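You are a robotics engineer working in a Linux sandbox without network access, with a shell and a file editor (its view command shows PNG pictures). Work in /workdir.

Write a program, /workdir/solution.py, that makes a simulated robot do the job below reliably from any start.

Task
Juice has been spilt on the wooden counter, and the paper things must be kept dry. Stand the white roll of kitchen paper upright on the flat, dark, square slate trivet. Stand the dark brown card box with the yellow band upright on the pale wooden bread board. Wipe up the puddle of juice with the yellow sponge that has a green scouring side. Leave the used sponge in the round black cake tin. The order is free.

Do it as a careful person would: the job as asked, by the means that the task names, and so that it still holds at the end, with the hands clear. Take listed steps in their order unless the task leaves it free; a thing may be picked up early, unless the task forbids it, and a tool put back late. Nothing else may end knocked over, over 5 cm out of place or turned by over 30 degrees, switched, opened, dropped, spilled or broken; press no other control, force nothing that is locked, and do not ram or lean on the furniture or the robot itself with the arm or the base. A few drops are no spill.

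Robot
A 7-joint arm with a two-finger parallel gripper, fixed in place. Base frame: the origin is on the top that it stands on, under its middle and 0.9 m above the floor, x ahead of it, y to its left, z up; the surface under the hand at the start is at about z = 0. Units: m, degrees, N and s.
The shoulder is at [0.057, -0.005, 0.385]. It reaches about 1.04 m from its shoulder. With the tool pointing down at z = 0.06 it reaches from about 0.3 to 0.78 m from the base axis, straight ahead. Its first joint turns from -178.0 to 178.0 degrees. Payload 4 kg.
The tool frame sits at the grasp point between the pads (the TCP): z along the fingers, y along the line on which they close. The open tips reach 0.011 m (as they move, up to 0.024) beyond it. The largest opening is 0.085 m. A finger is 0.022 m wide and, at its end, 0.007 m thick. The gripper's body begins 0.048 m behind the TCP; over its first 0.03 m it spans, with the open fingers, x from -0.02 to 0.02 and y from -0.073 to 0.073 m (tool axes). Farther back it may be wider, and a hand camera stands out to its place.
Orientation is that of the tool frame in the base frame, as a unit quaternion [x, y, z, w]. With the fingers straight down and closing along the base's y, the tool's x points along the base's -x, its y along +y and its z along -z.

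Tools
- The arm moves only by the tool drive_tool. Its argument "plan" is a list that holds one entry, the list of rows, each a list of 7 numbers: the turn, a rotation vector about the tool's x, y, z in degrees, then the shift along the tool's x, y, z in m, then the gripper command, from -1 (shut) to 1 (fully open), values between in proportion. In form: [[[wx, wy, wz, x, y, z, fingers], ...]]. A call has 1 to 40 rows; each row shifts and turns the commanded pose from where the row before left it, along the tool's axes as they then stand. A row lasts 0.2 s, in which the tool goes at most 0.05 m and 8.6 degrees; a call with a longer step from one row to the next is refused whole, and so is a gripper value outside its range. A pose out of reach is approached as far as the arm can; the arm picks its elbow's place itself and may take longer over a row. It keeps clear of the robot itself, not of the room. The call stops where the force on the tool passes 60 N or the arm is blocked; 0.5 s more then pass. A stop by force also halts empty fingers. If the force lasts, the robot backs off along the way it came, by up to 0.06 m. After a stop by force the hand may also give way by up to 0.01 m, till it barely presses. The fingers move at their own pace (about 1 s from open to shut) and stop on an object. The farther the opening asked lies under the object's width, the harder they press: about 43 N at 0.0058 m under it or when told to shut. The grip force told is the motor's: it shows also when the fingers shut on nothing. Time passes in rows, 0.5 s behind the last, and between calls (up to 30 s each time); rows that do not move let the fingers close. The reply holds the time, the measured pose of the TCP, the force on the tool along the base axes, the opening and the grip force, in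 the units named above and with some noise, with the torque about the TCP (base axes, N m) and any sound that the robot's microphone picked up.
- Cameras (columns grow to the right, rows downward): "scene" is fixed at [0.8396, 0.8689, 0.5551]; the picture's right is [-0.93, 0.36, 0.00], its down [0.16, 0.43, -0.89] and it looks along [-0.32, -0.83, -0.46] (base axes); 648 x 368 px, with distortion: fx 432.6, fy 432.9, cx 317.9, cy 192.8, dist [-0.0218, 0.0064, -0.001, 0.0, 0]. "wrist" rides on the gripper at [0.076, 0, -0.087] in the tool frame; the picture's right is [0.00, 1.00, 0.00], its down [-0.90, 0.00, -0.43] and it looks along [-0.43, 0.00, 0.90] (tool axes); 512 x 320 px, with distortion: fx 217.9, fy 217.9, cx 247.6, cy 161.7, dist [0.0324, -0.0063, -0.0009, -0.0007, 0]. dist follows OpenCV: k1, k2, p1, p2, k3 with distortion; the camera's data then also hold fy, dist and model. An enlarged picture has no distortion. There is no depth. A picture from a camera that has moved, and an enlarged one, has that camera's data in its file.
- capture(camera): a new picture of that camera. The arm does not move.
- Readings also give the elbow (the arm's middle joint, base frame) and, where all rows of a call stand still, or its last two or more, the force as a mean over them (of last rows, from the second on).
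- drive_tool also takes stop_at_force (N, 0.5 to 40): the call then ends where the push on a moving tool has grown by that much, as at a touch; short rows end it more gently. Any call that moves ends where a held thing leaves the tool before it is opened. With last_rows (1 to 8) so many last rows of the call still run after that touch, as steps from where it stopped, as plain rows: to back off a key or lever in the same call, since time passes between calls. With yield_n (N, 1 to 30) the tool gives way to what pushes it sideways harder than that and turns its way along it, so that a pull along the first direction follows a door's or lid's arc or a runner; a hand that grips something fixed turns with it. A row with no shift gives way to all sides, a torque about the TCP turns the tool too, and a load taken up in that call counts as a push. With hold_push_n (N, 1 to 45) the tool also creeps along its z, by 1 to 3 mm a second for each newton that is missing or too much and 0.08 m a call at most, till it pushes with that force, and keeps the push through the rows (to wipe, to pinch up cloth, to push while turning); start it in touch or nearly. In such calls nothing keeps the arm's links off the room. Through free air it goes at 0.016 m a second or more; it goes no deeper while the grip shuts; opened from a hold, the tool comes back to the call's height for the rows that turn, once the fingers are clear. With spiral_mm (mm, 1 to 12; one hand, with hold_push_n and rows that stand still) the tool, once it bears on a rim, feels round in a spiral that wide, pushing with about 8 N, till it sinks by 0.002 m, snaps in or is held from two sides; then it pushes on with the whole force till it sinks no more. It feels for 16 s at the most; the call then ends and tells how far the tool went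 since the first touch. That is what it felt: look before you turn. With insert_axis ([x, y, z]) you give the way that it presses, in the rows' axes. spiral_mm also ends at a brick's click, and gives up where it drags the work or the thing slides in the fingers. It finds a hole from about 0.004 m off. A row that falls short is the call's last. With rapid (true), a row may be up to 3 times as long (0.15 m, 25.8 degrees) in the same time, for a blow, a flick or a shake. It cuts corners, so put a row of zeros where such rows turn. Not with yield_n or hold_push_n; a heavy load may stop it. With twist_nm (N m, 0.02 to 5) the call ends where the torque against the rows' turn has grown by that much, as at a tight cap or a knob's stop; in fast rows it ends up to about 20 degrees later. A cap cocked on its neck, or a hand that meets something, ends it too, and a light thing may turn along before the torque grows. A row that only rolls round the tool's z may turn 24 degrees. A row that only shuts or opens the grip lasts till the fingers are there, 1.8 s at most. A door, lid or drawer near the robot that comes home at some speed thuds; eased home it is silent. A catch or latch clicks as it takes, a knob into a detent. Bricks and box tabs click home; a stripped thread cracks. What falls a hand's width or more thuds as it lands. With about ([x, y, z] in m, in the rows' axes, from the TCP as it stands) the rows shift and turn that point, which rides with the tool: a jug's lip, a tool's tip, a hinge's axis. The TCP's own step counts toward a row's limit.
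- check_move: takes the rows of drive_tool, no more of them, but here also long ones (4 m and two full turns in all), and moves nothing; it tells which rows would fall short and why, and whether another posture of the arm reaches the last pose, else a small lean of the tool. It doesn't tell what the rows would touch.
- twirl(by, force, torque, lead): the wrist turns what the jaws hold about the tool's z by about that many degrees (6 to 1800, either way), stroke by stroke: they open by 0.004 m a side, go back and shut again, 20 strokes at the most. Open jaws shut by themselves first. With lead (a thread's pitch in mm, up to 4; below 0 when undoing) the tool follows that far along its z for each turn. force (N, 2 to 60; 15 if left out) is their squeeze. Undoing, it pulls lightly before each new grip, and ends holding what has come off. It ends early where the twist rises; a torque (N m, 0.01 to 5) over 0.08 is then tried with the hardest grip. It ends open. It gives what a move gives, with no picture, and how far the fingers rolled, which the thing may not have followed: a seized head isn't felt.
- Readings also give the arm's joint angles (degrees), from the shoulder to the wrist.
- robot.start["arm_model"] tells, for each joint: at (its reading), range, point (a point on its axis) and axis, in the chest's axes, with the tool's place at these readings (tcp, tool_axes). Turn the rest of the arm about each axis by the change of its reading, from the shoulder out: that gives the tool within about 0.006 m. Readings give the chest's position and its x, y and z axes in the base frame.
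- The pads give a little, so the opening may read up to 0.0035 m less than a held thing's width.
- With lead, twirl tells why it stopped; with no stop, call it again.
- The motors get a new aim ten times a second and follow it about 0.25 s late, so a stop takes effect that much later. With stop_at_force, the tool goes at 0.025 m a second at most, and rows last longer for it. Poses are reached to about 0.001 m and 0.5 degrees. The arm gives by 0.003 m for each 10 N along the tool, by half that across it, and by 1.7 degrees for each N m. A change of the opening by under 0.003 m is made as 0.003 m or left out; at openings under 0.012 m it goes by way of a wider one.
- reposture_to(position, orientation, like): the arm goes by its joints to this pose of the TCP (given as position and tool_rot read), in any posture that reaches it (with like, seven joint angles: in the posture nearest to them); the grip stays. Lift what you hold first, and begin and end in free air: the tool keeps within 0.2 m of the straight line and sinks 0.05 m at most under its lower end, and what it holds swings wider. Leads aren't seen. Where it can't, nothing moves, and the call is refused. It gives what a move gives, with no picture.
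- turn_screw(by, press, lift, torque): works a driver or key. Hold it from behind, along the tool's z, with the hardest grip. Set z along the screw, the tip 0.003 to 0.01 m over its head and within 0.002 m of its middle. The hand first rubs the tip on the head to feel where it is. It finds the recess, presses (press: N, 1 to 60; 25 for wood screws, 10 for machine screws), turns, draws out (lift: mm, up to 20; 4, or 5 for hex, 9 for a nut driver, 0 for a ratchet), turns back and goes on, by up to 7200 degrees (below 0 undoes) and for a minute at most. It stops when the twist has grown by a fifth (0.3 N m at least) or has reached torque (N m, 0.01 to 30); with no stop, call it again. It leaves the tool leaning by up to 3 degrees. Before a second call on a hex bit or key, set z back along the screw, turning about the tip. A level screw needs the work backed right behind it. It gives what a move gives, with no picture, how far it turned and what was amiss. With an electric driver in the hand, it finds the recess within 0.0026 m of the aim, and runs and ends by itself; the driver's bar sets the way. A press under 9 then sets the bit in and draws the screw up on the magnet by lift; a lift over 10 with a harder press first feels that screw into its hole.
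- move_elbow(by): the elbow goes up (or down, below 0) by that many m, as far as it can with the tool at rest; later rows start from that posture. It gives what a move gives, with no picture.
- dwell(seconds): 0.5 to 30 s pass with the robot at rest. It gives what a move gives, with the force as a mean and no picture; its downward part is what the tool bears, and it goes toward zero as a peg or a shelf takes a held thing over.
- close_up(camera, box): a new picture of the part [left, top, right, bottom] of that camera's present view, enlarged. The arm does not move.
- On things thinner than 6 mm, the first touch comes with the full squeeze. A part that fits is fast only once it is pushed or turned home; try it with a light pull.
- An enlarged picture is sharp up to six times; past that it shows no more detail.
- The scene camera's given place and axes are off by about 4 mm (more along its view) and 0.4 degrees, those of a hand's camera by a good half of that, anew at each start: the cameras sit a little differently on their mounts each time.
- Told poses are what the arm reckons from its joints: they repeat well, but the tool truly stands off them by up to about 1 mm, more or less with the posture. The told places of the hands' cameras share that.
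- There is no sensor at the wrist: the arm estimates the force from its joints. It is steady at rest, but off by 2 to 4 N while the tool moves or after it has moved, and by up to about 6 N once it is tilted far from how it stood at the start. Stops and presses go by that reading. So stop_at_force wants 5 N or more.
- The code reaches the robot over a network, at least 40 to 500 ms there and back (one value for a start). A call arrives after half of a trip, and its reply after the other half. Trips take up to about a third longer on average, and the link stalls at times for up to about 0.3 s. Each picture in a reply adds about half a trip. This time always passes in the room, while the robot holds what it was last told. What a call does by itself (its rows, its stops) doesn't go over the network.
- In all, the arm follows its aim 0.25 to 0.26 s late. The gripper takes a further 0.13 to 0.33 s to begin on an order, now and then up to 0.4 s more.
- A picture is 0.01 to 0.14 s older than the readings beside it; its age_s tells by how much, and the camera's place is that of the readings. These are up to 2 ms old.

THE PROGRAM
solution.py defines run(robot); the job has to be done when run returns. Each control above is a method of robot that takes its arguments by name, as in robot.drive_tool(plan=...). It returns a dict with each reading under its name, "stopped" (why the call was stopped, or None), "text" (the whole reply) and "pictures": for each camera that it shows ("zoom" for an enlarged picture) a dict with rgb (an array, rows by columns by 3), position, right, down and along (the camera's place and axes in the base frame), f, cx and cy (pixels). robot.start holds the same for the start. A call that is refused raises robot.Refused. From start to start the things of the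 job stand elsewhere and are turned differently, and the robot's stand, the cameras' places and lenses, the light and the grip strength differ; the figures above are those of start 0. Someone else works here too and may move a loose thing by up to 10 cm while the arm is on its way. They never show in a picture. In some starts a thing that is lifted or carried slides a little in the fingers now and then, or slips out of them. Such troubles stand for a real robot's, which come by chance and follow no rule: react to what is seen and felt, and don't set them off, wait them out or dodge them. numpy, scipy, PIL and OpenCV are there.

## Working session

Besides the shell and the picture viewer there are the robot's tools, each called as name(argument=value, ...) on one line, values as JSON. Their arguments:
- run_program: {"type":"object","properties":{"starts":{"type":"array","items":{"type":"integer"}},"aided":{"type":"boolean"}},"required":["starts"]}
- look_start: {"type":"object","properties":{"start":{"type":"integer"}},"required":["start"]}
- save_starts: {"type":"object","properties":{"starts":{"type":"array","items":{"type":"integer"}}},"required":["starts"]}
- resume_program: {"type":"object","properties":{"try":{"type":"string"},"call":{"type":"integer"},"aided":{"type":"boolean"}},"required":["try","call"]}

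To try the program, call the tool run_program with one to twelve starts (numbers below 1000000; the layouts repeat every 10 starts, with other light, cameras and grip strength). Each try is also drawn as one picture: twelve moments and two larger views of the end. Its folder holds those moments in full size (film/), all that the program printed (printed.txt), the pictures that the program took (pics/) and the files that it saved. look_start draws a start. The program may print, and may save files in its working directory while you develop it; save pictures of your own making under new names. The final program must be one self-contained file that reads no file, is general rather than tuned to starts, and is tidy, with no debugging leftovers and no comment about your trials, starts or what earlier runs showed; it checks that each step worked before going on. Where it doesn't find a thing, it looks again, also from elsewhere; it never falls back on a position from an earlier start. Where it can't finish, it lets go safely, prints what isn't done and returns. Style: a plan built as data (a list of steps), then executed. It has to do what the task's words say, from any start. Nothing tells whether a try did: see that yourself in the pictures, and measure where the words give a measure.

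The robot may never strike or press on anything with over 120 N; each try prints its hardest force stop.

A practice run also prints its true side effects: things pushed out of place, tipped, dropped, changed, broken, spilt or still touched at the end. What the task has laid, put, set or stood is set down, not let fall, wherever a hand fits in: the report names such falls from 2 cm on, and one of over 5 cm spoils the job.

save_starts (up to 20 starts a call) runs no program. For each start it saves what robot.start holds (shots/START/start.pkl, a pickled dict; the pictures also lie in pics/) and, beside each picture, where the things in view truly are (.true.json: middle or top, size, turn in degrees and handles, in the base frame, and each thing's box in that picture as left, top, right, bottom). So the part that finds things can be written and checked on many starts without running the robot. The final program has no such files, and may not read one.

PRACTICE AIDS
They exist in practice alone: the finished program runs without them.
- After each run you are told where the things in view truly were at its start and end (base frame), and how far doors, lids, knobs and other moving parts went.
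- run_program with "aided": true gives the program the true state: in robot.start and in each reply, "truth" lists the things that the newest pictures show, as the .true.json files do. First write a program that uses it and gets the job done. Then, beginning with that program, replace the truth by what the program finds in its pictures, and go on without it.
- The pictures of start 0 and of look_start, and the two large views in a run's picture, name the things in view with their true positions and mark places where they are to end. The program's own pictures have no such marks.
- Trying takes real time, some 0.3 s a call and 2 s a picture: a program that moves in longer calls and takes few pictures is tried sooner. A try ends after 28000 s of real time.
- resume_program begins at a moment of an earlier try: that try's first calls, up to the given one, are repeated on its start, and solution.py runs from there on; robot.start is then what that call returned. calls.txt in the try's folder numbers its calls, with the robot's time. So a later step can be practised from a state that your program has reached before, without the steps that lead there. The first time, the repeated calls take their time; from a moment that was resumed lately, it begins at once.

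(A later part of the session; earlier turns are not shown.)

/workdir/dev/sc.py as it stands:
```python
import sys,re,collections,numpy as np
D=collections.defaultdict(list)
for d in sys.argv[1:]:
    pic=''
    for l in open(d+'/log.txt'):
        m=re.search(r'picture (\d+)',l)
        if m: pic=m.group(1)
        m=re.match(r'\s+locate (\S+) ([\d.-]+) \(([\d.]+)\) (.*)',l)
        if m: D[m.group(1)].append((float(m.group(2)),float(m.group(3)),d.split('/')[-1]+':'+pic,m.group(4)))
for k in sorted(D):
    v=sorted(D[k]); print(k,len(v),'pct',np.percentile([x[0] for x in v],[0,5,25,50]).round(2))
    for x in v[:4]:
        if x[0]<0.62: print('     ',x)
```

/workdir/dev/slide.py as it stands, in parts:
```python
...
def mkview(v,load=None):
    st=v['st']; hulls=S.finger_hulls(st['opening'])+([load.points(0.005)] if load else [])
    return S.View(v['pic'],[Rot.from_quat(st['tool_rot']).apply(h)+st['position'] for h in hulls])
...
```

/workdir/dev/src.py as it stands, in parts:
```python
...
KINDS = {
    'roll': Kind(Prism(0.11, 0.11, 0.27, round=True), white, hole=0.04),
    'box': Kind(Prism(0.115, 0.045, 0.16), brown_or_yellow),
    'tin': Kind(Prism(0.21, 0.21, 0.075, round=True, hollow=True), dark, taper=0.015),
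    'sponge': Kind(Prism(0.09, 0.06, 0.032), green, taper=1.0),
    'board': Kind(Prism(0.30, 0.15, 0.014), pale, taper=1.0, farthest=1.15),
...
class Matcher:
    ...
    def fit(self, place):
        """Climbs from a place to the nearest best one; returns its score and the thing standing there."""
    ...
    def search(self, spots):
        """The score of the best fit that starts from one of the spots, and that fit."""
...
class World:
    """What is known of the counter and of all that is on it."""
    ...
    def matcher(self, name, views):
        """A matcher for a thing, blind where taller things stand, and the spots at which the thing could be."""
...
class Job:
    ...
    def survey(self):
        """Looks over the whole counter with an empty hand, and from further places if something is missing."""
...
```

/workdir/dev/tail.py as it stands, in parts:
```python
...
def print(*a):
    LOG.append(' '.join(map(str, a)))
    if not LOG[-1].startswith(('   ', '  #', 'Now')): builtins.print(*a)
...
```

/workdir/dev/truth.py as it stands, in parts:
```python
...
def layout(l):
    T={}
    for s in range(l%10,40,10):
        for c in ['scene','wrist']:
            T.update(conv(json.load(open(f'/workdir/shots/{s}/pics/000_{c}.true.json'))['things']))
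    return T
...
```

run_program(starts=[40,41,42,43,44,45,46,47,48,49])

```text
start 40: the program ran to its end; ended at 241 s after 118 calls; force stops 0; side effects: none; picture: runs/015_start40/film.png
truly, at the start (base frame, m): kitchen roll middle [0.504, 0.0, 0.135], turned 180.0 degrees; trivet middle [0.52, -0.17, 0.004], turned 180.0 degrees; chicory box middle [0.253, 0.151, 0.08], turned 89.0 degrees; bread board middle [0.776, 0.165, 0.007], turned 169.0 degrees; sponge middle [0.341, 0.133, 0.016]; cake tin middle [0.3, -0.17, 0.038], turned 180.0 degrees; toaster lever middle [0.78, -0.1, 0.125], slid to -0.0 (shut 0.0, open 0.076); toaster middle [0.811, -0.1, 0.095], turned -90.0 degrees; toaster plug middle [0.76, -0.277, 0.09], turned 180.0 degrees
truly, at the end (base frame, m): kitchen roll middle [0.522, -0.167, 0.143], turned 173.0 degrees; trivet middle [0.52, -0.17, 0.004], turned 180.0 degrees; chicory box middle [0.778, 0.167, 0.094], turned -167.0 degrees; bread board middle [0.776, 0.165, 0.007], turned 169.0 degrees; sponge middle [0.297, -0.172, 0.02]; cake tin middle [0.3, -0.17, 0.038], turned 180.0 degrees; toaster lever middle [0.78, -0.1, 0.125], slid to -0.0 (shut 0.0, open 0.076); toaster middle [0.811, -0.1, 0.095], turned -90.0 degrees
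truly, parts that move: toaster lever slides from 0 (shut) to 76 (open) mm: -0 at the start, -0 to -0 on the way, -0 at the end; toaster browning dial turns from 0 (shut) to 250 (open) degrees: 100 at the start, 100 to 100 on the way, 100 at the end; toaster cancel button slides from 0 (shut) to 2 (open) mm: -0 at the start, -0 to -0 on the way, -0 at the end
All done.
cpu 18

start 41: the program ran to its end; ended at 291 s after 143 calls; force stops 0; side effects: none; picture: runs/015_start41/film.png
truly, at the start (base frame, m): kitchen roll middle [0.573, -0.092, 0.135], turned -160.0 degrees; trivet middle [0.62, -0.27, 0.004], turned 180.0 degrees; chicory box middle [0.459, -0.131, 0.08], turned 92.0 degrees; bread board middle [0.951, 0.072, 0.007], turned -179.0 degrees; sponge middle [0.435, 0.08, 0.016]; cake tin middle [0.284, -0.139, 0.038], turned 2.0 degrees
truly, at the end (base frame, m): kitchen roll middle [0.622, -0.266, 0.143], turned -177.0 degrees; trivet middle [0.62, -0.27, 0.004], turned 180.0 degrees; chicory box middle [0.955, 0.076, 0.094], turned -175.0 degrees; bread board middle [0.951, 0.072, 0.007], turned -179.0 degrees; sponge middle [0.299, -0.137, 0.02]; cake tin middle [0.284, -0.139, 0.038], turned 2.0 degrees; toaster lever middle [0.88, -0.2, 0.125], slid to -0.0 (shut 0.0, open 0.076); toaster middle [0.911, -0.2, 0.095], turned -90.0 degrees
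truly, parts that move: toaster lever slides from 0 (shut) to 76 (open) mm: -0 at the start, -0 to -0 on the way, -0 at the end; toaster browning dial turns from 0 (shut) to 250 (open) degrees: 100 at the start, 100 to 100 on the way, 100 at the end; toaster cancel button slides from 0 (shut) to 2 (open) mm: -0 at the start, -0 to -0 on the way, -0 at the end
  Trouble: the hand did not arrive: stopped in row 5: the held thing left the tool; the commanded pose is now the measured one
All done.
cpu 20

start 42: the program ran to its end; ended at 248 s after 122 calls; force stops 0; side effects: none; picture: runs/015_start42/film.png
truly, at the start (base frame, m): kitchen roll middle [0.568, 0.427, 0.135], turned -135.0 degrees; trivet middle [0.7, 0.318, 0.004], turned -135.0 degrees; chicory box middle [0.296, 0.225, 0.08], turned -57.0 degrees; bread board middle [0.676, 0.675, 0.007], turned -138.0 degrees; sponge middle [0.426, 0.34, 0.016]; cake tin middle [0.379, -0.003, 0.038], turned -128.0 degrees; apple juice bottle stopper middle [0.17, -0.212, 0.266], turned -135.0 degrees
truly, at the end (base frame, m): kitchen roll middle [0.699, 0.318, 0.143], turned -154.0 degrees; trivet middle [0.7, 0.318, 0.004], turned -135.0 degrees; chicory box middle [0.672, 0.675, 0.094], turned 47.0 degrees; bread board middle [0.676, 0.675, 0.007], turned -138.0 degrees; cake tin middle [0.379, -0.003, 0.038], turned -128.0 degrees; toaster lever middle [0.834, 0.551, 0.125], slid to -0.0 (shut 0.0, open 0.076); toaster browning dial middle [0.757, 0.432, 0.038], turned to 100.0 degrees (shut 0.0, open 250.0); toaster middle [0.856, 0.574, 0.095], turned -45.0 degrees
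truly, parts that move: toaster lever slides from 0 (shut) to 76 (open) mm: -0 at the start, -0 to -0 on the way, -0 at the end; toaster browning dial turns from 0 (shut) to 250 (open) degrees: 100 at the start, 100 to 100 on the way, 100 at the end; toaster cancel button slides from 0 (shut) to 2 (open) mm: -0 at the start, -0 to -0 on the way, -0 at the end
All done.
cpu 19

start 43: the program ran to its end; ended at 399 s after 175 calls; force stops 0; side effects: none; picture: runs/015_start43/film.png
truly, at the start (base frame, m): kitchen roll middle [0.604, -0.1, 0.135], turned 180.0 degrees; trivet middle [0.559, -0.284, 0.004], turned -172.0 degrees; chicory box middle [0.45, 0.049, 0.08], turned 46.0 degrees; bread board middle [0.922, 0.056, 0.007], turned -21.0 degrees; sponge middle [0.29, 0.059, 0.016]; cake tin middle [0.259, -0.206, 0.038], turned 119.0 degrees
truly, at the end (base frame, m): kitchen roll middle [0.562, -0.281, 0.143], turned -179.0 degrees; trivet middle [0.559, -0.284, 0.004], turned -172.0 degrees; chicory box middle [0.928, 0.056, 0.094], turned 3.0 degrees; bread board middle [0.922, 0.056, 0.007], turned -21.0 degrees; sponge middle [0.257, -0.204, 0.02]; cake tin middle [0.259, -0.206, 0.038], turned 119.0 degrees; toaster lever middle [0.88, -0.2, 0.125], slid to -0.0 (shut 0.0, open 0.076); toaster middle [0.911, -0.2, 0.095], turned -90.0 degrees; toaster browning dial middle [0.741, -0.23, 0.038], turned to 100.0 degrees (shut 0.0, open 250.0)
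truly, parts that move: toaster lever slides from 0 (shut) to 76 (open) mm: -0 at the start, -0 to -0 on the way, -0 at the end; toaster browning dial turns from 0 (shut) to 250 (open) degrees: 100 at the start, 100 to 100 on the way, 100 at the end; toaster cancel button slides from 0 (shut) to 2 (open) mm: -0 at the start, -0 to -0 on the way, -0 at the end; apple juice bottle wire bail turns from 0 (shut) to 105 (open) degrees: 0 at the start, 0 to 0 on the way, 0 at the end
  Trouble: the box has slid in the fingers
All done.
cpu 27

start 44: the program ran to its end; ended at 231 s after 119 calls; force stops 0; side effects: none; picture: runs/015_start44/film.png
truly, at the start (base frame, m): kitchen roll middle [0.537, -0.005, 0.135], turned 11.0 degrees; trivet middle [0.57, -0.17, 0.004], turned 180.0 degrees; chicory box middle [0.344, 0.025, 0.08], turned 142.0 degrees; bread board middle [0.862, 0.135, 0.007], turned -27.0 degrees; sponge middle [0.413, 0.16, 0.016]; cake tin middle [0.35, -0.17, 0.038], turned 180.0 degrees; toaster lever middle [0.83, -0.1, 0.125], slid to -0.0 (shut 0.0, open 0.076); toaster middle [0.861, -0.1, 0.095], turned -90.0 degrees
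truly, at the end (base frame, m): kitchen roll middle [0.573, -0.17, 0.143], turned 8.0 degrees; trivet middle [0.57, -0.17, 0.004], turned 180.0 degrees; chicory box middle [0.866, 0.134, 0.094], turned -5.0 degrees; bread board middle [0.862, 0.135, 0.007], turned -27.0 degrees; sponge middle [0.352, -0.171, 0.02]; cake tin middle [0.35, -0.17, 0.038], turned 180.0 degrees; toaster lever middle [0.83, -0.1, 0.125], slid to -0.0 (shut 0.0, open 0.076); toaster middle [0.861, -0.1, 0.095], turned -90.0 degrees
truly, parts that move: toaster lever slides from 0 (shut) to 76 (open) mm: -0 at the start, -0 to -0 on the way, -0 at the end; toaster browning dial turns from 0 (shut) to 250 (open) degrees: 100 at the start, 100 to 100 on the way, 100 at the end; toaster cancel button slides from 0 (shut) to 2 (open) mm: -0 at the start, -0 to -0 on the way, -0 at the end
All done.
cpu 18

start 45: the program ran to its end; ended at 419 s after 187 calls; force stops 0; side effects: none; picture: runs/015_start45/film.png
truly, at the start (base frame, m): kitchen roll middle [0.595, 0.441, 0.135], turned -47.0 degrees; trivet middle [0.711, 0.32, 0.004], turned 144.0 degrees; chicory box middle [0.571, 0.156, 0.08], turned -13.0 degrees; bread board middle [0.606, 0.722, 0.007], turned -142.0 degrees; sponge middle [0.169, 0.236, 0.016]; cake tin middle [0.402, 0.055, 0.038], turned 126.0 degrees
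truly, at the end (base frame, m): kitchen roll middle [0.705, 0.314, 0.143], turned -67.0 degrees; trivet middle [0.711, 0.32, 0.004], turned 144.0 degrees; chicory box middle [0.604, 0.721, 0.094], turned -127.0 degrees; bread board middle [0.606, 0.722, 0.007], turned -142.0 degrees; sponge middle [0.395, 0.052, 0.02]; cake tin middle [0.402, 0.055, 0.038], turned 126.0 degrees; toaster lever middle [0.834, 0.551, 0.125], slid to -0.0 (shut 0.0, open 0.076); toaster browning dial middle [0.757, 0.432, 0.038], turned to 100.0 degrees (shut 0.0, open 250.0); toaster middle [0.856, 0.574, 0.095], turned -45.0 degrees
truly, parts that move: toaster lever slides from 0 (shut) to 76 (open) mm: -0 at the start, -0 to -0 on the way, -0 at the end; toaster browning dial turns from 0 (shut) to 250 (open) degrees: 100 at the start, 100 to 100 on the way, 100 at the end; toaster cancel button slides from 0 (shut) to 2 (open) mm: -0 at the start, -0 to -0 on the way, -0 at the end
  Trouble: there is no clear way within reach
All done.
cpu 43

start 46: the program ran to its end; ended at 265 s after 119 calls; force stops 0; side effects: none; picture: runs/015_start46/film.png
truly, at the start (base frame, m): kitchen roll middle [0.604, -0.05, 0.135], turned 180.0 degrees; trivet middle [0.642, -0.218, 0.004], turned 93.0 degrees; chicory box middle [0.297, -0.024, 0.08], turned -94.0 degrees; bread board middle [0.846, 0.094, 0.007], turned 157.0 degrees; sponge middle [0.41, 0.01, 0.016]; cake tin middle [0.4, -0.22, 0.038], turned 180.0 degrees; toaster browning dial middle [0.741, -0.18, 0.038], turned to 100.0 degrees (shut 0.0, open 250.0); toaster cancel button middle [0.744, -0.12, 0.038], slid to -0.0 (shut 0.0, open 0.002); toaster lever middle [0.88, -0.15, 0.125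], slid to -0.0 (shut 0.0, open 0.076); toaster plug middle [0.86, -0.327, 0.09], turned 180.0 degrees; toaster middle [0.911, -0.15, 0.095], turned -90.0 degrees
truly, at the end (base frame, m): kitchen roll middle [0.637, -0.219, 0.143], turned 175.0 degrees; trivet middle [0.642, -0.218, 0.004], turned 93.0 degrees; chicory box middle [0.847, 0.094, 0.094], turned 171.0 degrees; bread board middle [0.846, 0.094, 0.007], turned 157.0 degrees; sponge middle [0.397, -0.223, 0.02]; cake tin middle [0.4, -0.22, 0.038], turned 180.0 degrees; toaster lever middle [0.88, -0.15, 0.125], slid to -0.0 (shut 0.0, open 0.076); toaster middle [0.911, -0.15, 0.095], turned -90.0 degrees
truly, parts that move: toaster browning dial turns from 0 (shut) to 250 (open) degrees: 100 at the start, 100 to 100 on the way, 100 at the end; toaster cancel button slides from 0 (shut) to 2 (open) mm: -0 at the start, -0 to -0 on the way, -0 at the end; toaster lever slides from 0 (shut) to 76 (open) mm: -0 at the start, -0 to -0 on the way, -0 at the end
All done.
cpu 18

start 47: the program ran to its end; ended at 312 s after 148 calls; force stops 0; side effects: none; picture: runs/015_start47/film.png
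truly, at the start (base frame, m): kitchen roll middle [0.704, -0.1, 0.135], turned 180.0 degrees; trivet middle [0.72, -0.27, 0.004], turned 180.0 degrees; chicory box middle [0.319, -0.067, 0.08], turned 117.0 degrees; bread board middle [1.037, 0.061, 0.007], turned -12.0 degrees; sponge middle [0.453, -0.066, 0.016]; cake tin middle [0.5, -0.27, 0.038], turned 180.0 degrees
truly, at the end (base frame, m): kitchen roll middle [0.718, -0.268, 0.143], turned 159.0 degrees; trivet middle [0.72, -0.27, 0.004], turned 180.0 degrees; chicory box middle [1.018, 0.066, 0.094], turned 4.0 degrees; bread board middle [1.037, 0.061, 0.007], turned -12.0 degrees; sponge middle [0.498, -0.27, 0.02]; cake tin middle [0.5, -0.27, 0.038], turned 180.0 degrees; toaster lever middle [0.98, -0.2, 0.125], slid to -0.0 (shut 0.0, open 0.076); toaster middle [1.011, -0.2, 0.095], turned -90.0 degrees; toaster browning dial middle [0.841, -0.23, 0.038], turned to 100.0 degrees (shut 0.0, open 250.0)
truly, parts that move: toaster browning dial turns from 0 (shut) to 250 (open) degrees: 100 at the start, 100 to 100 on the way, 100 at the end; toaster cancel button slides from 0 (shut) to 2 (open) mm: -0 at the start, -0 to -0 on the way, -0 at the end; toaster lever slides from 0 (shut) to 76 (open) mm: -0 at the start, -0 to -0 on the way, -0 at the end
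All done.
cpu 22

start 48: the program ran to its end; ended at 327 s after 173 calls; force stops 0; side effects: none; picture: runs/015_start48/film.png
truly, at the start (base frame, m): kitchen roll middle [0.414, 0.44, 0.135], turned 137.0 degrees; trivet middle [0.559, 0.318, 0.004], turned -135.0 degrees; chicory box middle [0.245, 0.388, 0.08], turned -56.0 degrees; bread board middle [0.528, 0.797, 0.007], turned -139.0 degrees; sponge middle [0.079, 0.264, 0.016]; cake tin middle [0.403, 0.163, 0.038], turned -135.0 degrees
truly, at the end (base frame, m): kitchen roll middle [0.549, 0.316, 0.143], turned 139.0 degrees; trivet middle [0.559, 0.318, 0.004], turned -135.0 degrees; chicory box middle [0.524, 0.798, 0.094], turned -121.0 degrees; bread board middle [0.528, 0.797, 0.007], turned -139.0 degrees; sponge middle [0.401, 0.161, 0.02]; cake tin middle [0.403, 0.163, 0.038], turned -135.0 degrees; toaster lever middle [0.693, 0.551, 0.125], slid to -0.0 (shut 0.0, open 0.076); toaster browning dial middle [0.616, 0.432, 0.038], turned to 100.0 degrees (shut 0.0, open 250.0)
truly, parts that move: toaster browning dial turns from 0 (shut) to 250 (open) degrees: 100 at the start, 100 to 100 on the way, 100 at the end; toaster lever slides from 0 (shut) to 76 (open) mm: -0 at the start, -0 to -0 on the way, -0 at the end; toaster cancel button slides from 0 (shut) to 2 (open) mm: -0 at the start, -0 to -0 on the way, -0 at the end
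  Trouble: the box has slid in the fingers
All done.
cpu 32

start 49: the program ran to its end; ended at 318 s after 148 calls; force stops 0; side effects: none; picture: runs/015_start49/film.png
truly, at the start (base frame, m): kitchen roll middle [0.63, -0.037, 0.135], turned 6.0 degrees; trivet middle [0.67, -0.22, 0.004], turned 180.0 degrees; chicory box middle [0.52, -0.245, 0.08], turned 121.0 degrees; bread board middle [0.97, 0.104, 0.007], turned -180.0 degrees; sponge middle [0.399, 0.162, 0.016]; cake tin middle [0.333, -0.126, 0.038], turned 2.0 degrees
truly, at the end (base frame, m): kitchen roll middle [0.671, -0.216, 0.143], turned 3.0 degrees; trivet middle [0.67, -0.22, 0.004], turned 180.0 degrees; chicory box middle [0.961, 0.107, 0.094], turned 7.0 degrees; bread board middle [0.97, 0.104, 0.007], turned -180.0 degrees; cake tin middle [0.333, -0.126, 0.038], turned 2.0 degrees; toaster lever middle [0.93, -0.15, 0.125], slid to -0.0 (shut 0.0, open 0.076); toaster middle [0.961, -0.15, 0.095], turned -90.0 degrees
truly, parts that move: toaster browning dial turns from 0 (shut) to 250 (open) degrees: 100 at the start, 100 to 100 on the way, 100 at the end; toaster cancel button slides from 0 (shut) to 2 (open) mm: -0 at the start, -0 to -0 on the way, -0 at the end; toaster lever slides from 0 (shut) to 76 (open) mm: -0 at the start, -0 to -0 on the way, -0 at the end
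All done.
cpu 24
```

```bash
cut -c1-330 /tmp/fake1.txt | sed 's/  Trouble: there is no clear way within reach/NW/g'
```

```text
0 1 r0 b0 s0 All done. [0, 73, 0] q2min 8 q3 43 q5 47 q7 108 rows 514 4s
1 1 r0 b0 b20 s0 All done. [0, 0, 0] q2min 6 q3 44 q5 56 q7 144 rows 675 7s
2 1 r0 b0 b48 s12 All done. [0, 0, 0] q2min 6 q3 43 q5 42 q7 118 rows 707 6s
3 1 r0 b0 b48 s0 All done. [0, 0, 0] q2min 7 q3 45 q5 50 q7 122 rows 674 9s
4 1 r0 b0 b20 s0 All done. [0, 0, 0] q2min 8 q3 44 q5 52 q7 108 rows 603 6s
5 1 NW NW NW NW s0 NW NW b35   Trouble: there is no clear way within rea
6 1 r0 b0 b20 s0 All done. [0, 0, 0] q2min 7 q3 36 q5 27 q7 115 rows 623 6s
7 1 r0 b0 b48 s0 All done. [0, 51, 0] q2min 6 q3 25 q5 27 q7 122 rows 650 6s
8 1 r0 b0 b48 s0 All done. [0, 20, 0] q2min 8 q3 27 q5 23 q7 102 rows 601 7s
9 1 r0 b0 b35 s0 All done. [0, 0, 0] q2min 8 q3 26 q5 25 q7 117 rows 618 6s
0 2 r0 b0 b20 s0 All done. [0, 0, 0] q2min 6 q3 27 q5 24 q7 108 rows 592 6s
1 2 r0 b20 s0 All done. [0, 30, 0] q2min 7 q3 28 q5 26 q7 142 rows 494 3s
2 2 r0 b35 s0 All done. [0, 41, 0] q2min 7 q3 42 q5 64 q7 159 rows 569 3s
3 2 r0 b20 s0 All done. [0, 0, 0] q2min 6 q3 44 q5 37 q7 122 rows 602 4s
4 2 r0 b0 s0 All done. [0, 50, 0] q2min 7 q3 45 q5 64 q7 110 rows 526 5s
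5 2 NW NW NW NW s0 NW NW b0 b48   Trouble: there is no clear way within 
6 2 r0 b0 b20 s0 All done. [0, 0, 0] q2min 7 q3 31 q5 25 q7 115 rows 654 11s
7 2 r0 b0 b48 s0 All done. [0, 50, 0] q2min 7 q3 45 q5 41 q7 122 rows 729 18s
8 2 r0 b20 s0 All done. [0, 61, 0] q2min 7 q3 44 q5 28 q7 102 rows 494 4s
9 2 r0 b0 b48 s0 All done. [0, 0, 0] q2min 8 q3 44 q5 57 q7 116 rows 663 8s
0 3 r0 b0 b20 s0 All done. [0, 0, 0] q2min 6 q3 28 q5 24 q7 108 rows 621 6s
1 3 r0 b35 s0 All done. [0, 20, 0] q2min 8 q3 40 q5 51 q7 138 rows 558 4s
2 3 r0 NW NW s0 b0 b35 All done. [0, 0, 0] q2min 9 q3 40 q5 26 q7 123 rows 697 23s
3 3 r0 b0 b35 s0 All done. [0, 0, 0] q2min 6 q3 43 q5 45 q7 122 rows 677 17s
4 3 r0 b0 b35 s0 All done. [0, 0, 0] q2min 7 q3 28 q5 24 q7 116 rows 584 8s
5 3 r0 b0 b48 s0 All done. [0, 0, 0] q2min 6 q3 23 q5 25 q7 118 rows 742 7s
6 3 r0 b0 b20 s0 All done. [0, 0, 0] q2min 6 q3 40 q5 30 q7 115 rows 624 6s
7 3 r0 b0 b48 s0 All done. [0, 60, 0] q2min 7 q3 28 q5 40 q7 122 rows 652 6s
8 3 r0 b0 b48 s0 All done. [0, 0, 0] q2min 7 q3 45 q5 37 q7 114 rows 639 9s
9 3 r0 NW NW s0 NW NW NW NW Not done: stand the box on the bread board [
0 4 r0 b0 NW NW NW NW NW NW Not done: wipe up the juice with the sponge;
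1 4 r0 b20 NW NW NW NW NW NW Not done: wipe up the juice with the sponge
2 4 r0 b0 b48 s0 All done. [0, 0, 0] q2min 6 q3 39 q5 60 q7 118 rows 677 6s
3 4 r0 b0 b20 s0 All done. [0, 0, 0] q2min 8 q3 27 q5 36 q7 130 rows 652 6s
4 4 r0 b0 s0 All done. [0, 50, 0] q2min 7 q3 29 q5 38 q7 126 rows 491 3s
5 4 r0 b0 b35 s0 All done. [0, 61, 0] q2min 6 q3 43 q5 37 q7 140 rows 700 8s
6 4 r0 b0 b20 s0 All done. [0, 10, 0] q2min 7 q3 26 q5 35 q7 140 rows 641 6s
7 4 r0 b0 b48 s0 All done. [0, 60, 0] q2min 11 q3 24 q5 26 q7 122 rows 644 6s
8 4 r0 b20 s0 All done. [0, 71, 0] q2min 8 q3 37 q5 23 q7 115 rows 477 4s
9 4 r0 NW NW s0 NW NW NW NW Not done: stand the box on the bread board [
0 5 r0 b0 b20 s0 All done. [0, 0, 0] q2min 8 q3 44 q5 60 q7 108 rows 637 7s
1 5 r0 b0 b35 s0 All done. [0, 10, 0] q2min 8 q3 42 q5 28 q7 129 rows 628 10s
2 5 r0 b35 s0 All done. [0, 40, 0] q2min 7 q3 45 q5 25 q7 139 rows 531 3s
3 5 r0 b0 b35 s0 All done. [0, 0, 0] q2min 7 q3 34 q5 28 q7 134 rows 655 9s
4 5 r0 b0 s0 All done. [0, 63, 0] q2min 7 q3 31 q5 24 q7 116 rows 473 3s
5 5 r0 b0 b48 s0 All done. [14, 0, 0] q2min 7 q3 37 q5 31 q7 150 rows 762 7s
6 5 r0 b0 b20 s0 All done. [0, 10, 0] q2min 6 q3 36 q5 27 q7 115 rows 609 6s
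7 5 r0 b0 b35 s0 All done. [0, 0, 0] q2min 8 q3 22 q5 26 q7 122 rows 657 6s
8 5 r0 b0 b48 s0 All done. [0, 20, 0] q2min 6 q3 44 q5 56 q7 102 rows 565 8s
9 5 r0 b20 s0 All done. [0, 60, 0] q2min 7 q3 29 q5 25 q7 140 rows 494 4s
0 6 r0 b0 s0 All done. [0, 10, 0] q2min 7 q3 43 q5 52 q7 108 rows 519 4s
1 6 r0 b20 s0 All done. [0, 10, 0] q2min 8 q3 31 q5 26 q7 132 rows 473 3s
2 6 r0 b0 b20 s0 All done. [0, 81, 0] q2min 8 q3 42 q5 32 q7 140 rows 663 12s
3 6 r0 b0 b35 s0 All done. [0, 0, 0] q2min 6 q3 44 q5 56 q7 122 rows 629 10s
4 6 r0 b20 s0 All done. [0, 0, 0] q2min 6 q3 36 q5 32 q7 119 rows 496 4s
5 6 r0 b0 b48 s0 All done. [0, 20, 0] q2min 7 q3 23 q5 25 q7 134 rows 737 8s
6 6 r0 b0 b20 s0 All done. [0, 10, 0] q2min 9 q3 32 q5 41 q7 138 rows 636 8s
7 6 r0 b0 b48 s0 All done. [0, 61, 0] q2min 8 q3 24 q5 26 q7 122 rows 645 7s
8 6 r0 b0 b48 s0 All done. [0, 32, 0] q2min 6 q3 44 q5 48 q7 102 rows 616 8s
9 6 r0 b20 b48 s0 All done. [0, 0, 0] q2min 10 q3 42 q5 25 q7 115 rows 617 6s
```

```bash
cd /workdir && ls runs | tail -12 && pgrep -fa fake.py; cat dev/mj.py; for s in 41 43 48 45; do echo "== $s"; grep -B7 -A6 'Trouble' runs/015_start$s/log.txt | grep -v 'choose' | cut -c1-230; done; for d in runs/015*; do echo $d $(grep -E '^    sag' $d/log.txt | awk '{printf "%.0f ", $2*1000}') wipes $(grep -c wiped $d/log.txt); done; python dev/sc.py runs/015*
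```

```text
014_start2
014_start9
015_start40
015_start41
015_start42
015_start43
015_start44
015_start45
015_start46
015_start47
015_start48
015_start49
import pickle,cv2,numpy as np,sys
rows=[]
for r in sys.argv[1:]:
  D=pickle.load(open(r+'/survey.pkl','rb'))
  for n,ex,wet in D['juice']:
    im=np.clip(ex.astype(np.float32)*400+100,0,255).astype(np.uint8); im=np.dstack([im]*3); im[wet,0]=0
    im=im.transpose(1,0,2)[::-1][:,:330]; im=cv2.resize(im,None,fx=1.5,fy=1.5); c=np.zeros((280,500,3),np.uint8); c[:im.shape[0],:im.shape[1]]=im[:280,:500]
    cv2.putText(c,r[-10:]+' %d'%n,(5,270),0,0.5,(0,255,0),1); rows.append(c)
while len(rows)%4: rows.append(rows[0]*0)
cv2.imwrite('dev/b.png',np.vstack([np.hstack(rows[i:i+4]) for i in range(0,len(rows),4)]))
== 41
    locate tin?? 0.62 (0.50) [ 0.284 -0.136  0.     0.   ]
    locate board? 1.00 (0.34) [0.956 0.078 0.    0.573]
    locate trivet? 1.00 (0.31) [ 0.623 -0.264  0.     0.   ]
  #18 drive t=42 [0.6142, -0.0875, 0.307] [-8.4, 38.6, 1.5, 69.4, -1.0, 72.1, 99.9] F [1.0, 0.0, 0.2] op 0.0552 0.0  
  #19 drive t=44 [0.6134, -0.0877, 0.2616] [-8.2, 40.7, 1.3, 74.2, -0.5, 65.0, 99.5] F [1.0, 1.2, 0.5] op 0.0552 0.0  
  #20 drive t=47 [0.6136, -0.0877, 0.2629] [-8.1, 40.6, 1.4, 74.2, -0.5, 64.9, 99.3] F [1.2, 1.3, 2.9] op 0.0296 23.0  
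  #21 drive t=48 [0.6139, -0.0874, 0.2954] [-8.8, 39.0, 0.9, 70.8, -0.8, 70.2, 99.6] F [0.6, -0.4, -0.7] op 0.0196 0.7 stopped in row 5: the held thing left the tool; the commanded pose is  
  Trouble: the hand did not arrive: stopped in row 5: the held thing left the tool; the commanded pose is now the measured one
  #22 drive t=50 [0.6138, -0.0874, 0.2954] [-8.7, 39.0, 0.9, 70.8, -0.8, 70.2, 99.6] F [0.6, -0.3, -0.8] op 0.0296 0.0  
  #23 drive t=52 [0.6136, -0.0872, 0.2871] [-8.8, 39.4, 0.8, 71.7, -0.7, 69.0, 99.6] F [-0.6, 0.7, 0.8] op 0.0548 0.0  
  #24 drive t=53 [0.6136, -0.0873, 0.2874] [-8.8, 39.4, 0.8, 71.7, -0.7, 68.9, 99.6] F [-0.5, 0.7, 1.0] op 0.0548 0.0  
  #25 drive t=54 [0.6143, -0.0874, 0.3404] [-8.9, 37.2, 0.5, 65.7, -0.5, 77.1, 99.4] F [0.1, 0.8, -2.4] op 0.0548 0.0  
  #26 drive t=56 [0.449, -0.0697, 0.4497] [-16.2, 12.4, -1.7, 84.6, -5.4, 84.5, 105.0] F [1.1, 1.8, -0.3] op 0.0548 0.0  
== 43
  #79 drive t=175 [0.5119, -0.072, 0.1707] [-11.9, 33.8, -3.9, 137.6, -5.0, -26.5, 5.1] F [-0.5, 0.9, -2.3] op 0.044 34.1  
  #80 picture 26 []
    sag 0.004 [46 47 50 65 77 84 72 63 51 43 42 38 36 36 36 34 33 34 32 27 19 12  5  1  0  0  0  0  0  0  0]
  #81 drive t=180 [0.6057, -0.0644, 0.1706] [-9.1, 37.9, -2.9, 120.8, -5.5, -13.8, 6.3] F [-3.1, 0.9, 1.2] op 0.044 31.1  
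  #82 picture 27 []
    sag 0.038 [ 2  3  5  8 11 11 14 15 16 15 18 19 19 18 18 20 19 19 20 26 34 39 41 41 39 34 28 24 21 21 21]
  Trouble: the box has slid in the fingers
  #83 drive t=182 [0.6058, -0.0644, 0.1706] [-8.8, 38.0, -2.6, 120.9, -5.6, -14.0, 6.4] F [-0.9, 2.2, 2.3] op 0.044 30.6 stopped in row 2: the force on the tool changed by as much as was aske 
    touch [ 0.606 -0.064  0.171 -6.721 35.093]
  #84 drive t=184 [0.6058, -0.0645, 0.1706] [-8.6, 37.9, -2.4, 120.9, -5.7, -14.0, 6.4] F [-0.4, 1.2, 1.0] op 0.0756 0.1  
  #85 drive t=186 [0.6055, -0.0644, 0.2352] [-7.1, 28.8, -0.4, 118.7, -6.3, -2.6, 6.5] F [-0.1, 0.6, -1.6] op 0.0756 0.0  
  #86 drive t=188 [0.606, -0.0641, 0.2862] [-7.3, 22.6, -0.1, 115.2, -6.2, 7.4, 6.8] F [-0.2, 0.4, -0.5] op 0.0756 0.2  
== 48
  #48 drive t=88 [0.2449, 0.3886, 0.1334] [53.6, 40.6, -15.6, 108.9, 18.7, 32.8, 42.9] F [-0.4, -0.9, -0.6] op 0.0753 0.0  
  #49 drive t=90 [0.245, 0.3886, 0.1338] [53.8, 40.6, -15.6, 108.7, 18.8, 33.3, 43.0] F [-0.8, -1.5, -0.3] op 0.0444 28.0  
  #50 picture 15 []
    sag 0.002 [40 41 43 56 69 60 47 46 40 40 37 37 34 24 26 23 21 19 19 19 18 15 13 12 13 10 11 11 10 10 10]
  #51 drive t=92 [0.2442, 0.3894, 0.1675] [52.5, 36.8, -17.6, 107.6, 17.2, 38.1, 44.0] F [-1.4, 0.4, 1.4] op 0.0441 29.0  
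  #52 picture 16 []
    sag 0.038 [11 11 10 13 12 12 11 12 19 22 31 37 40 42 40 43 42 39 42 40 51 62 64 56 47 34 28 25 24 24 23]
  Trouble: the box has slid in the fingers
  #53 drive t=94 [0.2445, 0.389, 0.1675] [52.4, 36.8, -17.7, 107.5, 17.2, 38.3, 44.0] F [0.4, -0.7, 0.2] op 0.0441 28.9 stopped in row 2: the force on the tool changed by as much as was aske 
    touch [  0.244   0.389   0.168 124.462  -0.101]
  #54 drive t=96 [0.2445, 0.389, 0.1675] [52.4, 36.8, -17.7, 107.5, 17.2, 38.3, 44.0] F [0.5, -0.1, -0.9] op 0.0756 0.0  
  #55 drive t=98 [0.2448, 0.3894, 0.2326] [49.4, 30.4, -21.3, 103.6, 13.7, 48.6, 47.2] F [-0.2, -0.7, -0.6] op 0.0756 0.1  
  #56 drive t=99 [0.2449, 0.389, 0.2827] [48.4, 26.0, -22.8, 99.8, 11.9, 56.5, 48.7] F [-0.7, -0.2, -0.7] op 0.0756 0.2  
== 45
  Trouble: there is no clear way within reach
  #130 drive t=288 [0.3793, 0.4112, 0.1078] [69.0, 47.1, 26.1, 105.8, -49.3, 25.5, 44.3] F [0.0, 0.7, 2.2] op 0.0465 6.3  
  #131 drive t=293 [0.3805, 0.413, 0.0311] [61.2, 55.4, 14.0, 104.7, -54.9, 13.9, 51.1] F [-1.4, -1.2, 4.0] op 0.0469 6.6 stopped in row 22: the force on the tool changed by as much as was ask 
    touch [ 0.381  0.413  0.031 52.493 12.368]
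  #132 drive t=295 [0.3794, 0.4121, 0.0304] [61.0, 55.4, 13.6, 104.9, -55.1, 13.4, 51.3] F [-0.6, -0.3, 0.9] op 0.0818 0.1  
  #133 drive t=297 [0.3804, 0.413, 0.0708] [65.7, 51.0, 20.7, 105.1, -50.8, 20.3, 45.9] F [-0.7, -0.2, 0.6] op 0.0818 0.1  
  #134 drive t=299 [0.3808, 0.413, 0.1211] [69.7, 45.7, 27.0, 105.0, -45.6, 27.0, 40.1] F [-0.6, -0.9, 0.5] op 0.0818 0.0  
runs/015_start40 2 0 4 2 2 2 wipes 1
runs/015_start41 2 0 2 0 2 wipes 1
runs/015_start42 6 12 8 10 8 8 wipes 1
runs/015_start43 4 4 4 4 4 38 4 4 4 2 wipes 1
runs/015_start44 8 8 8 8 8 8 6 wipes 1
runs/015_start45 6 4 6 6 6 6 -6 4 6 wipes 1
runs/015_start46 8 8 8 8 8 10 wipes 1
runs/015_start47 6 6 6 6 4 6 4 6 6 wipes 1
runs/015_start48 2 38 0 2 0 0 -2 2 0 wipes 1
runs/015_start49 -4 4 -4 6 6 6 4 6 6 wipes 1
board 51 pct [0.38 0.45 0.55 0.67]
      (0.38, 0.85, '015_start45:48', '[ 0.6    0.721  0.    38.014]')
      (0.41, 0.78, '015_start45:48', '[ 0.6    0.721  0.    38.014]')
      (0.43, 0.85, '015_start45:52', '[ 0.6    0.72   0.    37.708]')
      (0.48, 0.85, '015_start45:62', '[ 0.6    0.723  0.    37.976]')
board? 56 pct [0.1  0.24 0.65 0.82]
      (0.1, 0.38, '015_start45:30', '[ 0.599  0.733  0.    36.524]')
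      (0.11, 0.28, '015_start48:36', '[ 0.53   0.802  0.    42.597]')
      (0.12, 0.28, '015_start47:30', '[  1.06    0.056   0.    168.625]')
      (0.28, 0.47, '015_start41:25', '[0.954 0.069 0.    1.184]')
board?? 26 pct [0.25 0.26 0.33 0.44]
      (0.25, 0.34, '015_start40:20', '[  0.707   0.244   0.    107.135]')
      (0.26, 0.28, '015_start46:19', '[ 0.749  0.049  0.    67.991]')
      (0.27, 0.44, '015_start43:36', '[ 0.863  0.113  0.    86.303]')
      (0.29, 0.28, '015_start48:36', '[  0.447   0.86    0.    136.295]')
box 52 pct [0.53 0.71 0.81 0.87]
      (0.53, 0.85, '015_start40:5', '[  0.22    0.203   0.    163.687]')
      (0.56, 0.88, '015_start40:13', '[ 0.253  0.154  0.    89.203]')
box? 45 pct [0.12 0.43 0.81 0.92]
      (0.12, 1.0, '015_start49:8', '[ 0.461 -0.302  0.    27.345]')
      (0.17, 0.38, '015_start41:6', '[ 0.464 -0.124  0.    91.729]')
      (0.42, 0.44, '015_start41:12', '[ 0.465 -0.126  0.    88.74 ]')
      (0.48, 0.34, '015_start49:7', '[  0.517  -0.249   0.    122.989]')
box?? 10 pct [0.51 0.52 0.55 0.69]
      (0.51, 0.38, '015_start41:6', '[  0.342  -0.08    0.004 143.687]')
      (0.54, 0.44, '015_start41:12', '[  0.34   -0.078   0.004 145.979]')
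      (0.55, 1.0, '015_start48:22', '[  0.242   0.39    0.    125.182]')
      (0.56, 0.75, '015_start45:8', '[  0.567   0.151   0.    166.313]')
roll 50 pct [0.73 0.74 0.76 0.78]
roll? 11 pct [0.98 0.98 0.98 0.99]
sponge 50 pct [0.88 0.96 1.   1.  ]
sponge? 35 pct [0.94 1.   1.   1.  ]
tin 50 pct [0.58 0.62 0.64 0.68]
      (0.58, 1.0, '015_start42:13', '[ 0.378 -0.003  0.     0.   ]')
      (0.61, 1.0, '015_start45:48', '[0.396 0.051 0.    0.   ]')
tin? 84 pct [0.5  0.63 0.75 0.84]
      (0.5, 0.25, '015_start47:25', '[ 0.505 -0.267  0.     0.   ]')
      (0.5, 0.44, '015_start45:8', '[0.399 0.062 0.    0.   ]')
      (0.55, 0.66, '015_start45:6', '[0.396 0.059 0.    0.   ]')
tin?? 31 pct [0.22 0.32 0.44 0.56]
      (0.22, 0.25, '015_start47:25', '[ 0.51  -0.289  0.     0.   ]')
      (0.31, 0.28, '015_start40:33', '[ 0.309 -0.158  0.     0.   ]')
      (0.32, 0.41, '015_start41:40', '[ 0.283 -0.137  0.     0.   ]')
      (0.34, 0.31, '015_start47:18', '[ 0.501 -0.256  0.     0.   ]')
trivet 50 pct [0.84 0.85 0.92 0.98]
trivet? 87 pct [0.34 0.43 0.84 0.95]
      (0.34, 0.53, '015_start46:35', '[ 0.636 -0.217  0.     4.044]')
      (0.35, 0.31, '015_start48:52', '[ 0.557  0.314  0.    40.   ]')
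      (0.39, 0.56, '015_start40:35', '[ 0.518 -0.17   0.    -2.494]')
      (0.4, 0.5, '015_start42:14', '[ 0.693  0.318  0.    44.584]')
trivet?? 21 pct [0.19 0.23 0.33 0.4 ]
      (0.19, 0.25, '015_start48:22', '[ 0.555  0.324  0.    44.294]')
      (0.23, 0.31, '015_start48:52', '[ 0.538  0.264  0.    43.933]')
      (0.28, 0.25, '015_start46:14', '[ 0.633 -0.215  0.     2.022]')
      (0.28, 0.34, '015_start49:46', '[ 0.666 -0.24   0.     1.689]')
```

```bash
cd /workdir && cat > dev/ends.py <<'E'
"""before/after strip for each run: first survey view and the same view of the last survey"""
import pickle,cv2,numpy as np,sys
ims=[]
for d in sys.argv[1:]:
    V=pickle.load(open(d+'/survey.pkl','rb'))['views']
    def near(ref,c): return min(c,key=lambda v:np.linalg.norm(np.array(v['st']['position'])-ref['st']['position']))
    for v in (V[4],near(V[4],V[-5:]),near(V[1],V[-5:])):
        c=cv2.resize(v['pic']['rgb'][:,:,::-1],(320,200),interpolation=cv2.INTER_AREA); cv2.putText(c,d.split('/')[-1]+' '+v['name'],(3,195),0,0.4,(0,255,0),1); ims.append(c)
while len(ims)%6: ims.append(ims[0]*0)
cv2.imwrite('dev/a.png',np.vstack([np.hstack(ims[i:i+6]) for i in range(0,len(ims),6)]))
E
python dev/ends.py runs/015*
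```

```text
(no output)
```

View /workdir/dev/a.png

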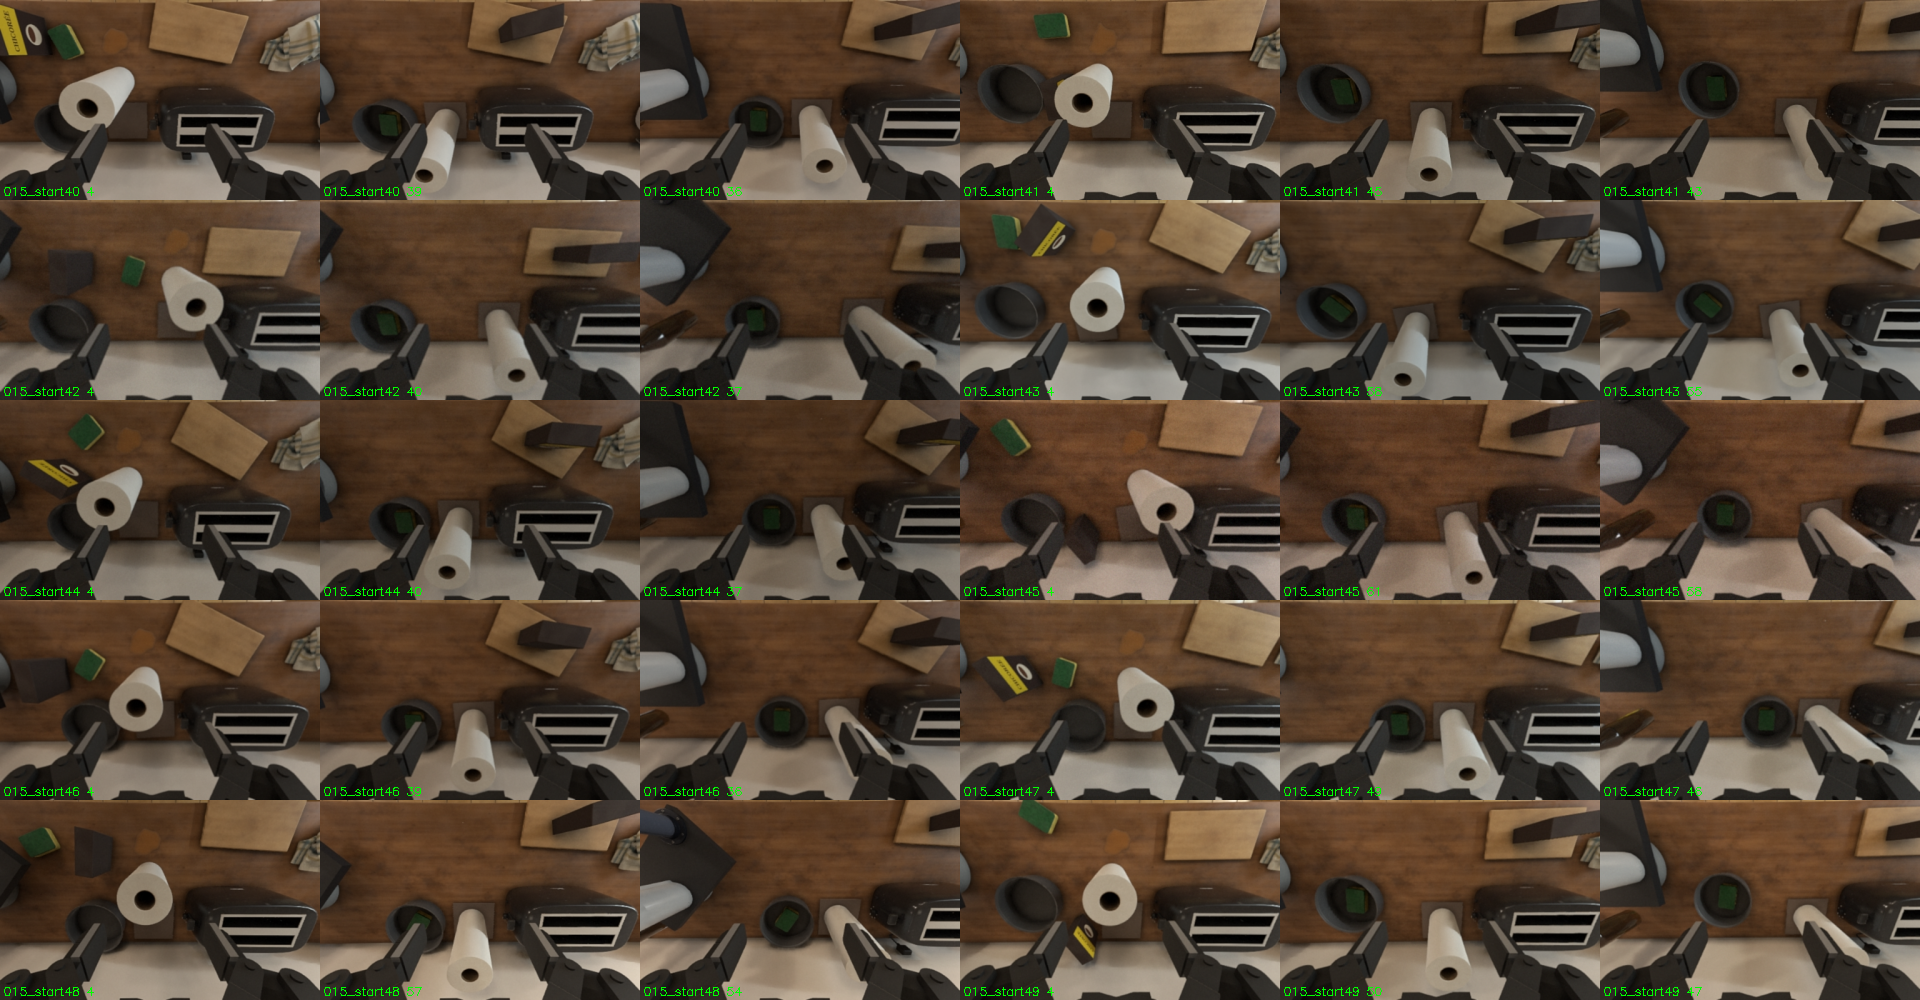

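```bash
cd /workdir && grep -B14 'Trouble' runs/015_start45/log.txt | cut -c1-220; cat > dev/bench.py <<'E'
"""first survey of each run: score at the true place, best score elsewhere, error"""
import sys,pickle,time; sys.path.insert(0,'dev')
import numpy as np, src as S, truth as TR
from slide import mkview
np.set_printoptions(precision=3,suppress=True,linewidth=200)
def first(d):
    V=pickle.load(open(d+'/survey.pkl','rb'))['views']; return [mkview(v) for v in V[1:6]]
if __name__=='__main__':
  for d in sys.argv[1:]:
    views=first(d); w=S.World(views); T=TR.layout(int(d.split('start')[1])); out=[]
    for k in S.KINDS:
        m,spots=w.matcher(k,views); m.expected=0.85; t=np.array([T[k][0],T[k][1],T[k][2]])
        st,f=m.fit(t); spots=spots[np.linalg.norm(spots-S.ARM_AXIS,axis=1)<S.KINDS[k].farthest]
        so,o=m.search(spots); sf,ff=m.search(spots[np.linalg.norm(spots-t[:2],axis=1)>0.09])
        if ff is not None and np.linalg.norm(ff.xy-t[:2])<0.025: sf=0
        e=np.linalg.norm(o.xy-t[:2])*1000
        out.append('%s %.2f/%.2f %2.0f%s'%(k,st,sf,e,'!' if e>12 else ' ')); w.things[k]=f
    print(d[-11:].rjust(11),' '.join(out),flush=True)
E
(python dev/bench.py runs/013* runs/014* > /tmp/b1.txt &) ; python dev/bench.py runs/015*; sleep 20; cat /tmp/b1.txt
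```

```text
  #127 picture 42 []
    locate trivet? 0.85 (0.41) [ 0.704  0.327  0.    54.405]
  #128 drive t=277 [0.3785, 0.4098, 0.2675] [79.8, 32.7, 42.3, 98.7, -31.8, 47.6, 28.1] F [0.5, 0.0, 0.3] op 0.0465 5.4  
  #129 picture 43 []
    locate trivet? 0.86 (0.44) [ 0.703  0.325  0.    54.473]
Now: leave the sponge in the cake tin
    choose 197 0.1263277313933941 [ 0.396  0.051  0.144  8.672 12.   ] Grip(along=0, across=0, up=0.029, tilt=12, cost=np.float64(0.3256270246861428)) None
    choose 197 0.1368277313933941 [ 0.396  0.051  0.144 23.672 12.   ] Grip(along=0, across=0, up=0.029, tilt=12, cost=np.float64(0.3256270246861428)) None
    choose 197 0.1473277313933941 [ 0.396  0.051  0.144 38.672 12.   ] Grip(along=0, across=0, up=0.029, tilt=12, cost=np.float64(0.3256270246861428)) None
    choose 197 0.1578277313933941 [ 0.396  0.051  0.144 53.672 12.   ] Grip(along=0, across=0, up=0.029, tilt=12, cost=np.float64(0.3256270246861428)) None
    choose 197 0.16682773139339407 [ 0.396  0.051  0.144 -6.328 12.   ] Grip(along=0, across=0, up=0.029, tilt=12, cost=np.float64(0.3256270246861428)) None
    choose 197 0.16832773139339413 [ 0.396  0.051  0.144 68.672 12.   ] Grip(along=0, across=0, up=0.029, tilt=12, cost=np.float64(0.3256270246861428)) None
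    choose 197 0.20732773139339414 [  0.396   0.051   0.144 -21.328  12.   ] Grip(along=0, across=0, up=0.029, tilt=12, cost=np.float64(0.3256270246861428)) None
    choose 197 0.22674790439580533 [ 0.406  0.051  0.144  8.672 12.   ] Grip(along=0, across=0, up=0.029, tilt=12, cost=np.float64(0.3256270246861428)) None
  Trouble: there is no clear way within reach
015_start40 roll 1.00/0.18  2  box 0.52/0.44 62! tin 0.77/0.29  3  sponge 1.00/0.00  2  board 0.80/0.39  4  trivet 0.99/0.32  3 
015_start41 roll 0.97/0.19  6  box 0.85/0.46  5  tin 0.86/0.26  5  sponge 1.00/0.01  5  board 0.59/0.37  6  trivet 0.99/0.39  7 
015_start42 roll 1.00/0.22  1  box 0.96/0.46  2  tin 0.74/0.22  5  sponge 1.00/0.01  1  board 0.84/0.53  1  trivet 1.00/0.35  2 
015_start43 roll 1.00/0.18  2  box 0.86/0.48  2  tin 0.77/0.30  1  sponge 1.00/0.00  3  board 0.71/0.33  4  trivet 0.83/0.33  3 
015_start44 roll 1.00/0.17  3  box 0.86/0.41  4  tin 0.79/0.23  3  sponge 1.00/0.00  4  board 0.86/0.49  2  trivet 1.00/0.33  1 
015_start45 roll 0.94/0.20  6  box 0.87/0.41  7  tin 0.70/0.25  6  sponge 0.96/0.00  6  board 0.50/0.33  4  trivet 0.86/0.30  8 
015_start46 roll 1.00/0.20  4  box 1.00/0.43  2  tin 0.75/0.29  3  sponge 1.00/0.00  4  board 0.82/0.48  2  trivet 0.99/0.30  5 
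015_start47 roll 0.99/0.21  1  box 0.89/0.47  3  tin 0.69/0.23  2  sponge 1.00/0.00  1  board 0.62/0.30  3  trivet 0.94/0.27  2 
015_start48 roll 0.98/0.32  1  box 1.00/0.41  2  tin 0.69/0.25  3  sponge 0.85/0.00  3  board 0.56/0.27  4  trivet 1.00/0.27  4 
015_start49 roll 1.00/0.22  2  box 0.75/0.37  1  tin 0.86/0.37  1  sponge 0.96/0.00  1  board 0.77/0.42  4  trivet 1.00/0.28  3 
/013_start1 roll 0.97/0.19  4  box 0.84/0.47  3  tin 0.87/0.26  3  sponge 1.00/0.01  4  board 0.61/0.33  2  trivet 1.00/0.39  2 
/013_start2 roll 1.00/0.21  4  box 0.98/0.40  5  tin 0.74/0.26  4  sponge 1.00/0.01  4  board 0.78/0.42  2  trivet 0.99/0.34  3 
/013_start5 roll 0.99/0.21  1  box 0.87/0.42  1  tin 0.72/0.25  1  sponge 1.00/0.00  2  board 0.54/0.29  1  trivet 0.87/0.32  1 
/013_start7 roll 1.00/0.20  3  box 0.87/0.48  2  tin 0.71/0.29  3  sponge 1.00/0.00  2  board 0.64/0.33  3  trivet 0.96/0.27  3 
/013_start8 roll 0.97/0.36  4  box 1.00/0.41  4  tin 0.68/0.23  5  sponge 0.85/0.00  3  board 0.56/0.31  5  trivet 1.00/0.28  6 
/013_start9 roll 1.00/0.23  4  box 0.75/0.43  4  tin 0.86/0.34  3  sponge 0.99/0.00  2  board 0.79/0.49  5  trivet 1.00/0.29  5 
014_start10 roll 1.00/0.18  0  box 0.63/0.49  2  tin 0.77/0.25  1  sponge 1.00/0.01  1  board 0.82/0.39  3  trivet 0.98/0.32  1 
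014_start13 roll 0.99/0.20  2  box 0.81/0.45  2  tin 0.85/0.26  1  sponge 1.00/0.01  2  board 0.69/0.41  2  trivet 0.82/0.33  2 
014_start14 roll 1.00/0.19  3  box 0.86/0.47  4  tin 0.76/0.23  6  sponge 1.00/0.00  5  board 0.85/0.45  4  trivet 1.00/0.29  6 
014_start16 roll 1.00/0.20  4  box 1.00/0.42  3  tin 0.71/0.28  4  sponge 1.00/0.00  3  board 0.79/0.40  5  trivet 1.00/0.27  5 
014_start17 roll 0.99/0.19  2  box 0.90/0.43  3  tin 0.68/0.26  2  sponge 1.00/0.00  2  board 0.63/0.34  3  trivet 0.96/0.28  2 
```

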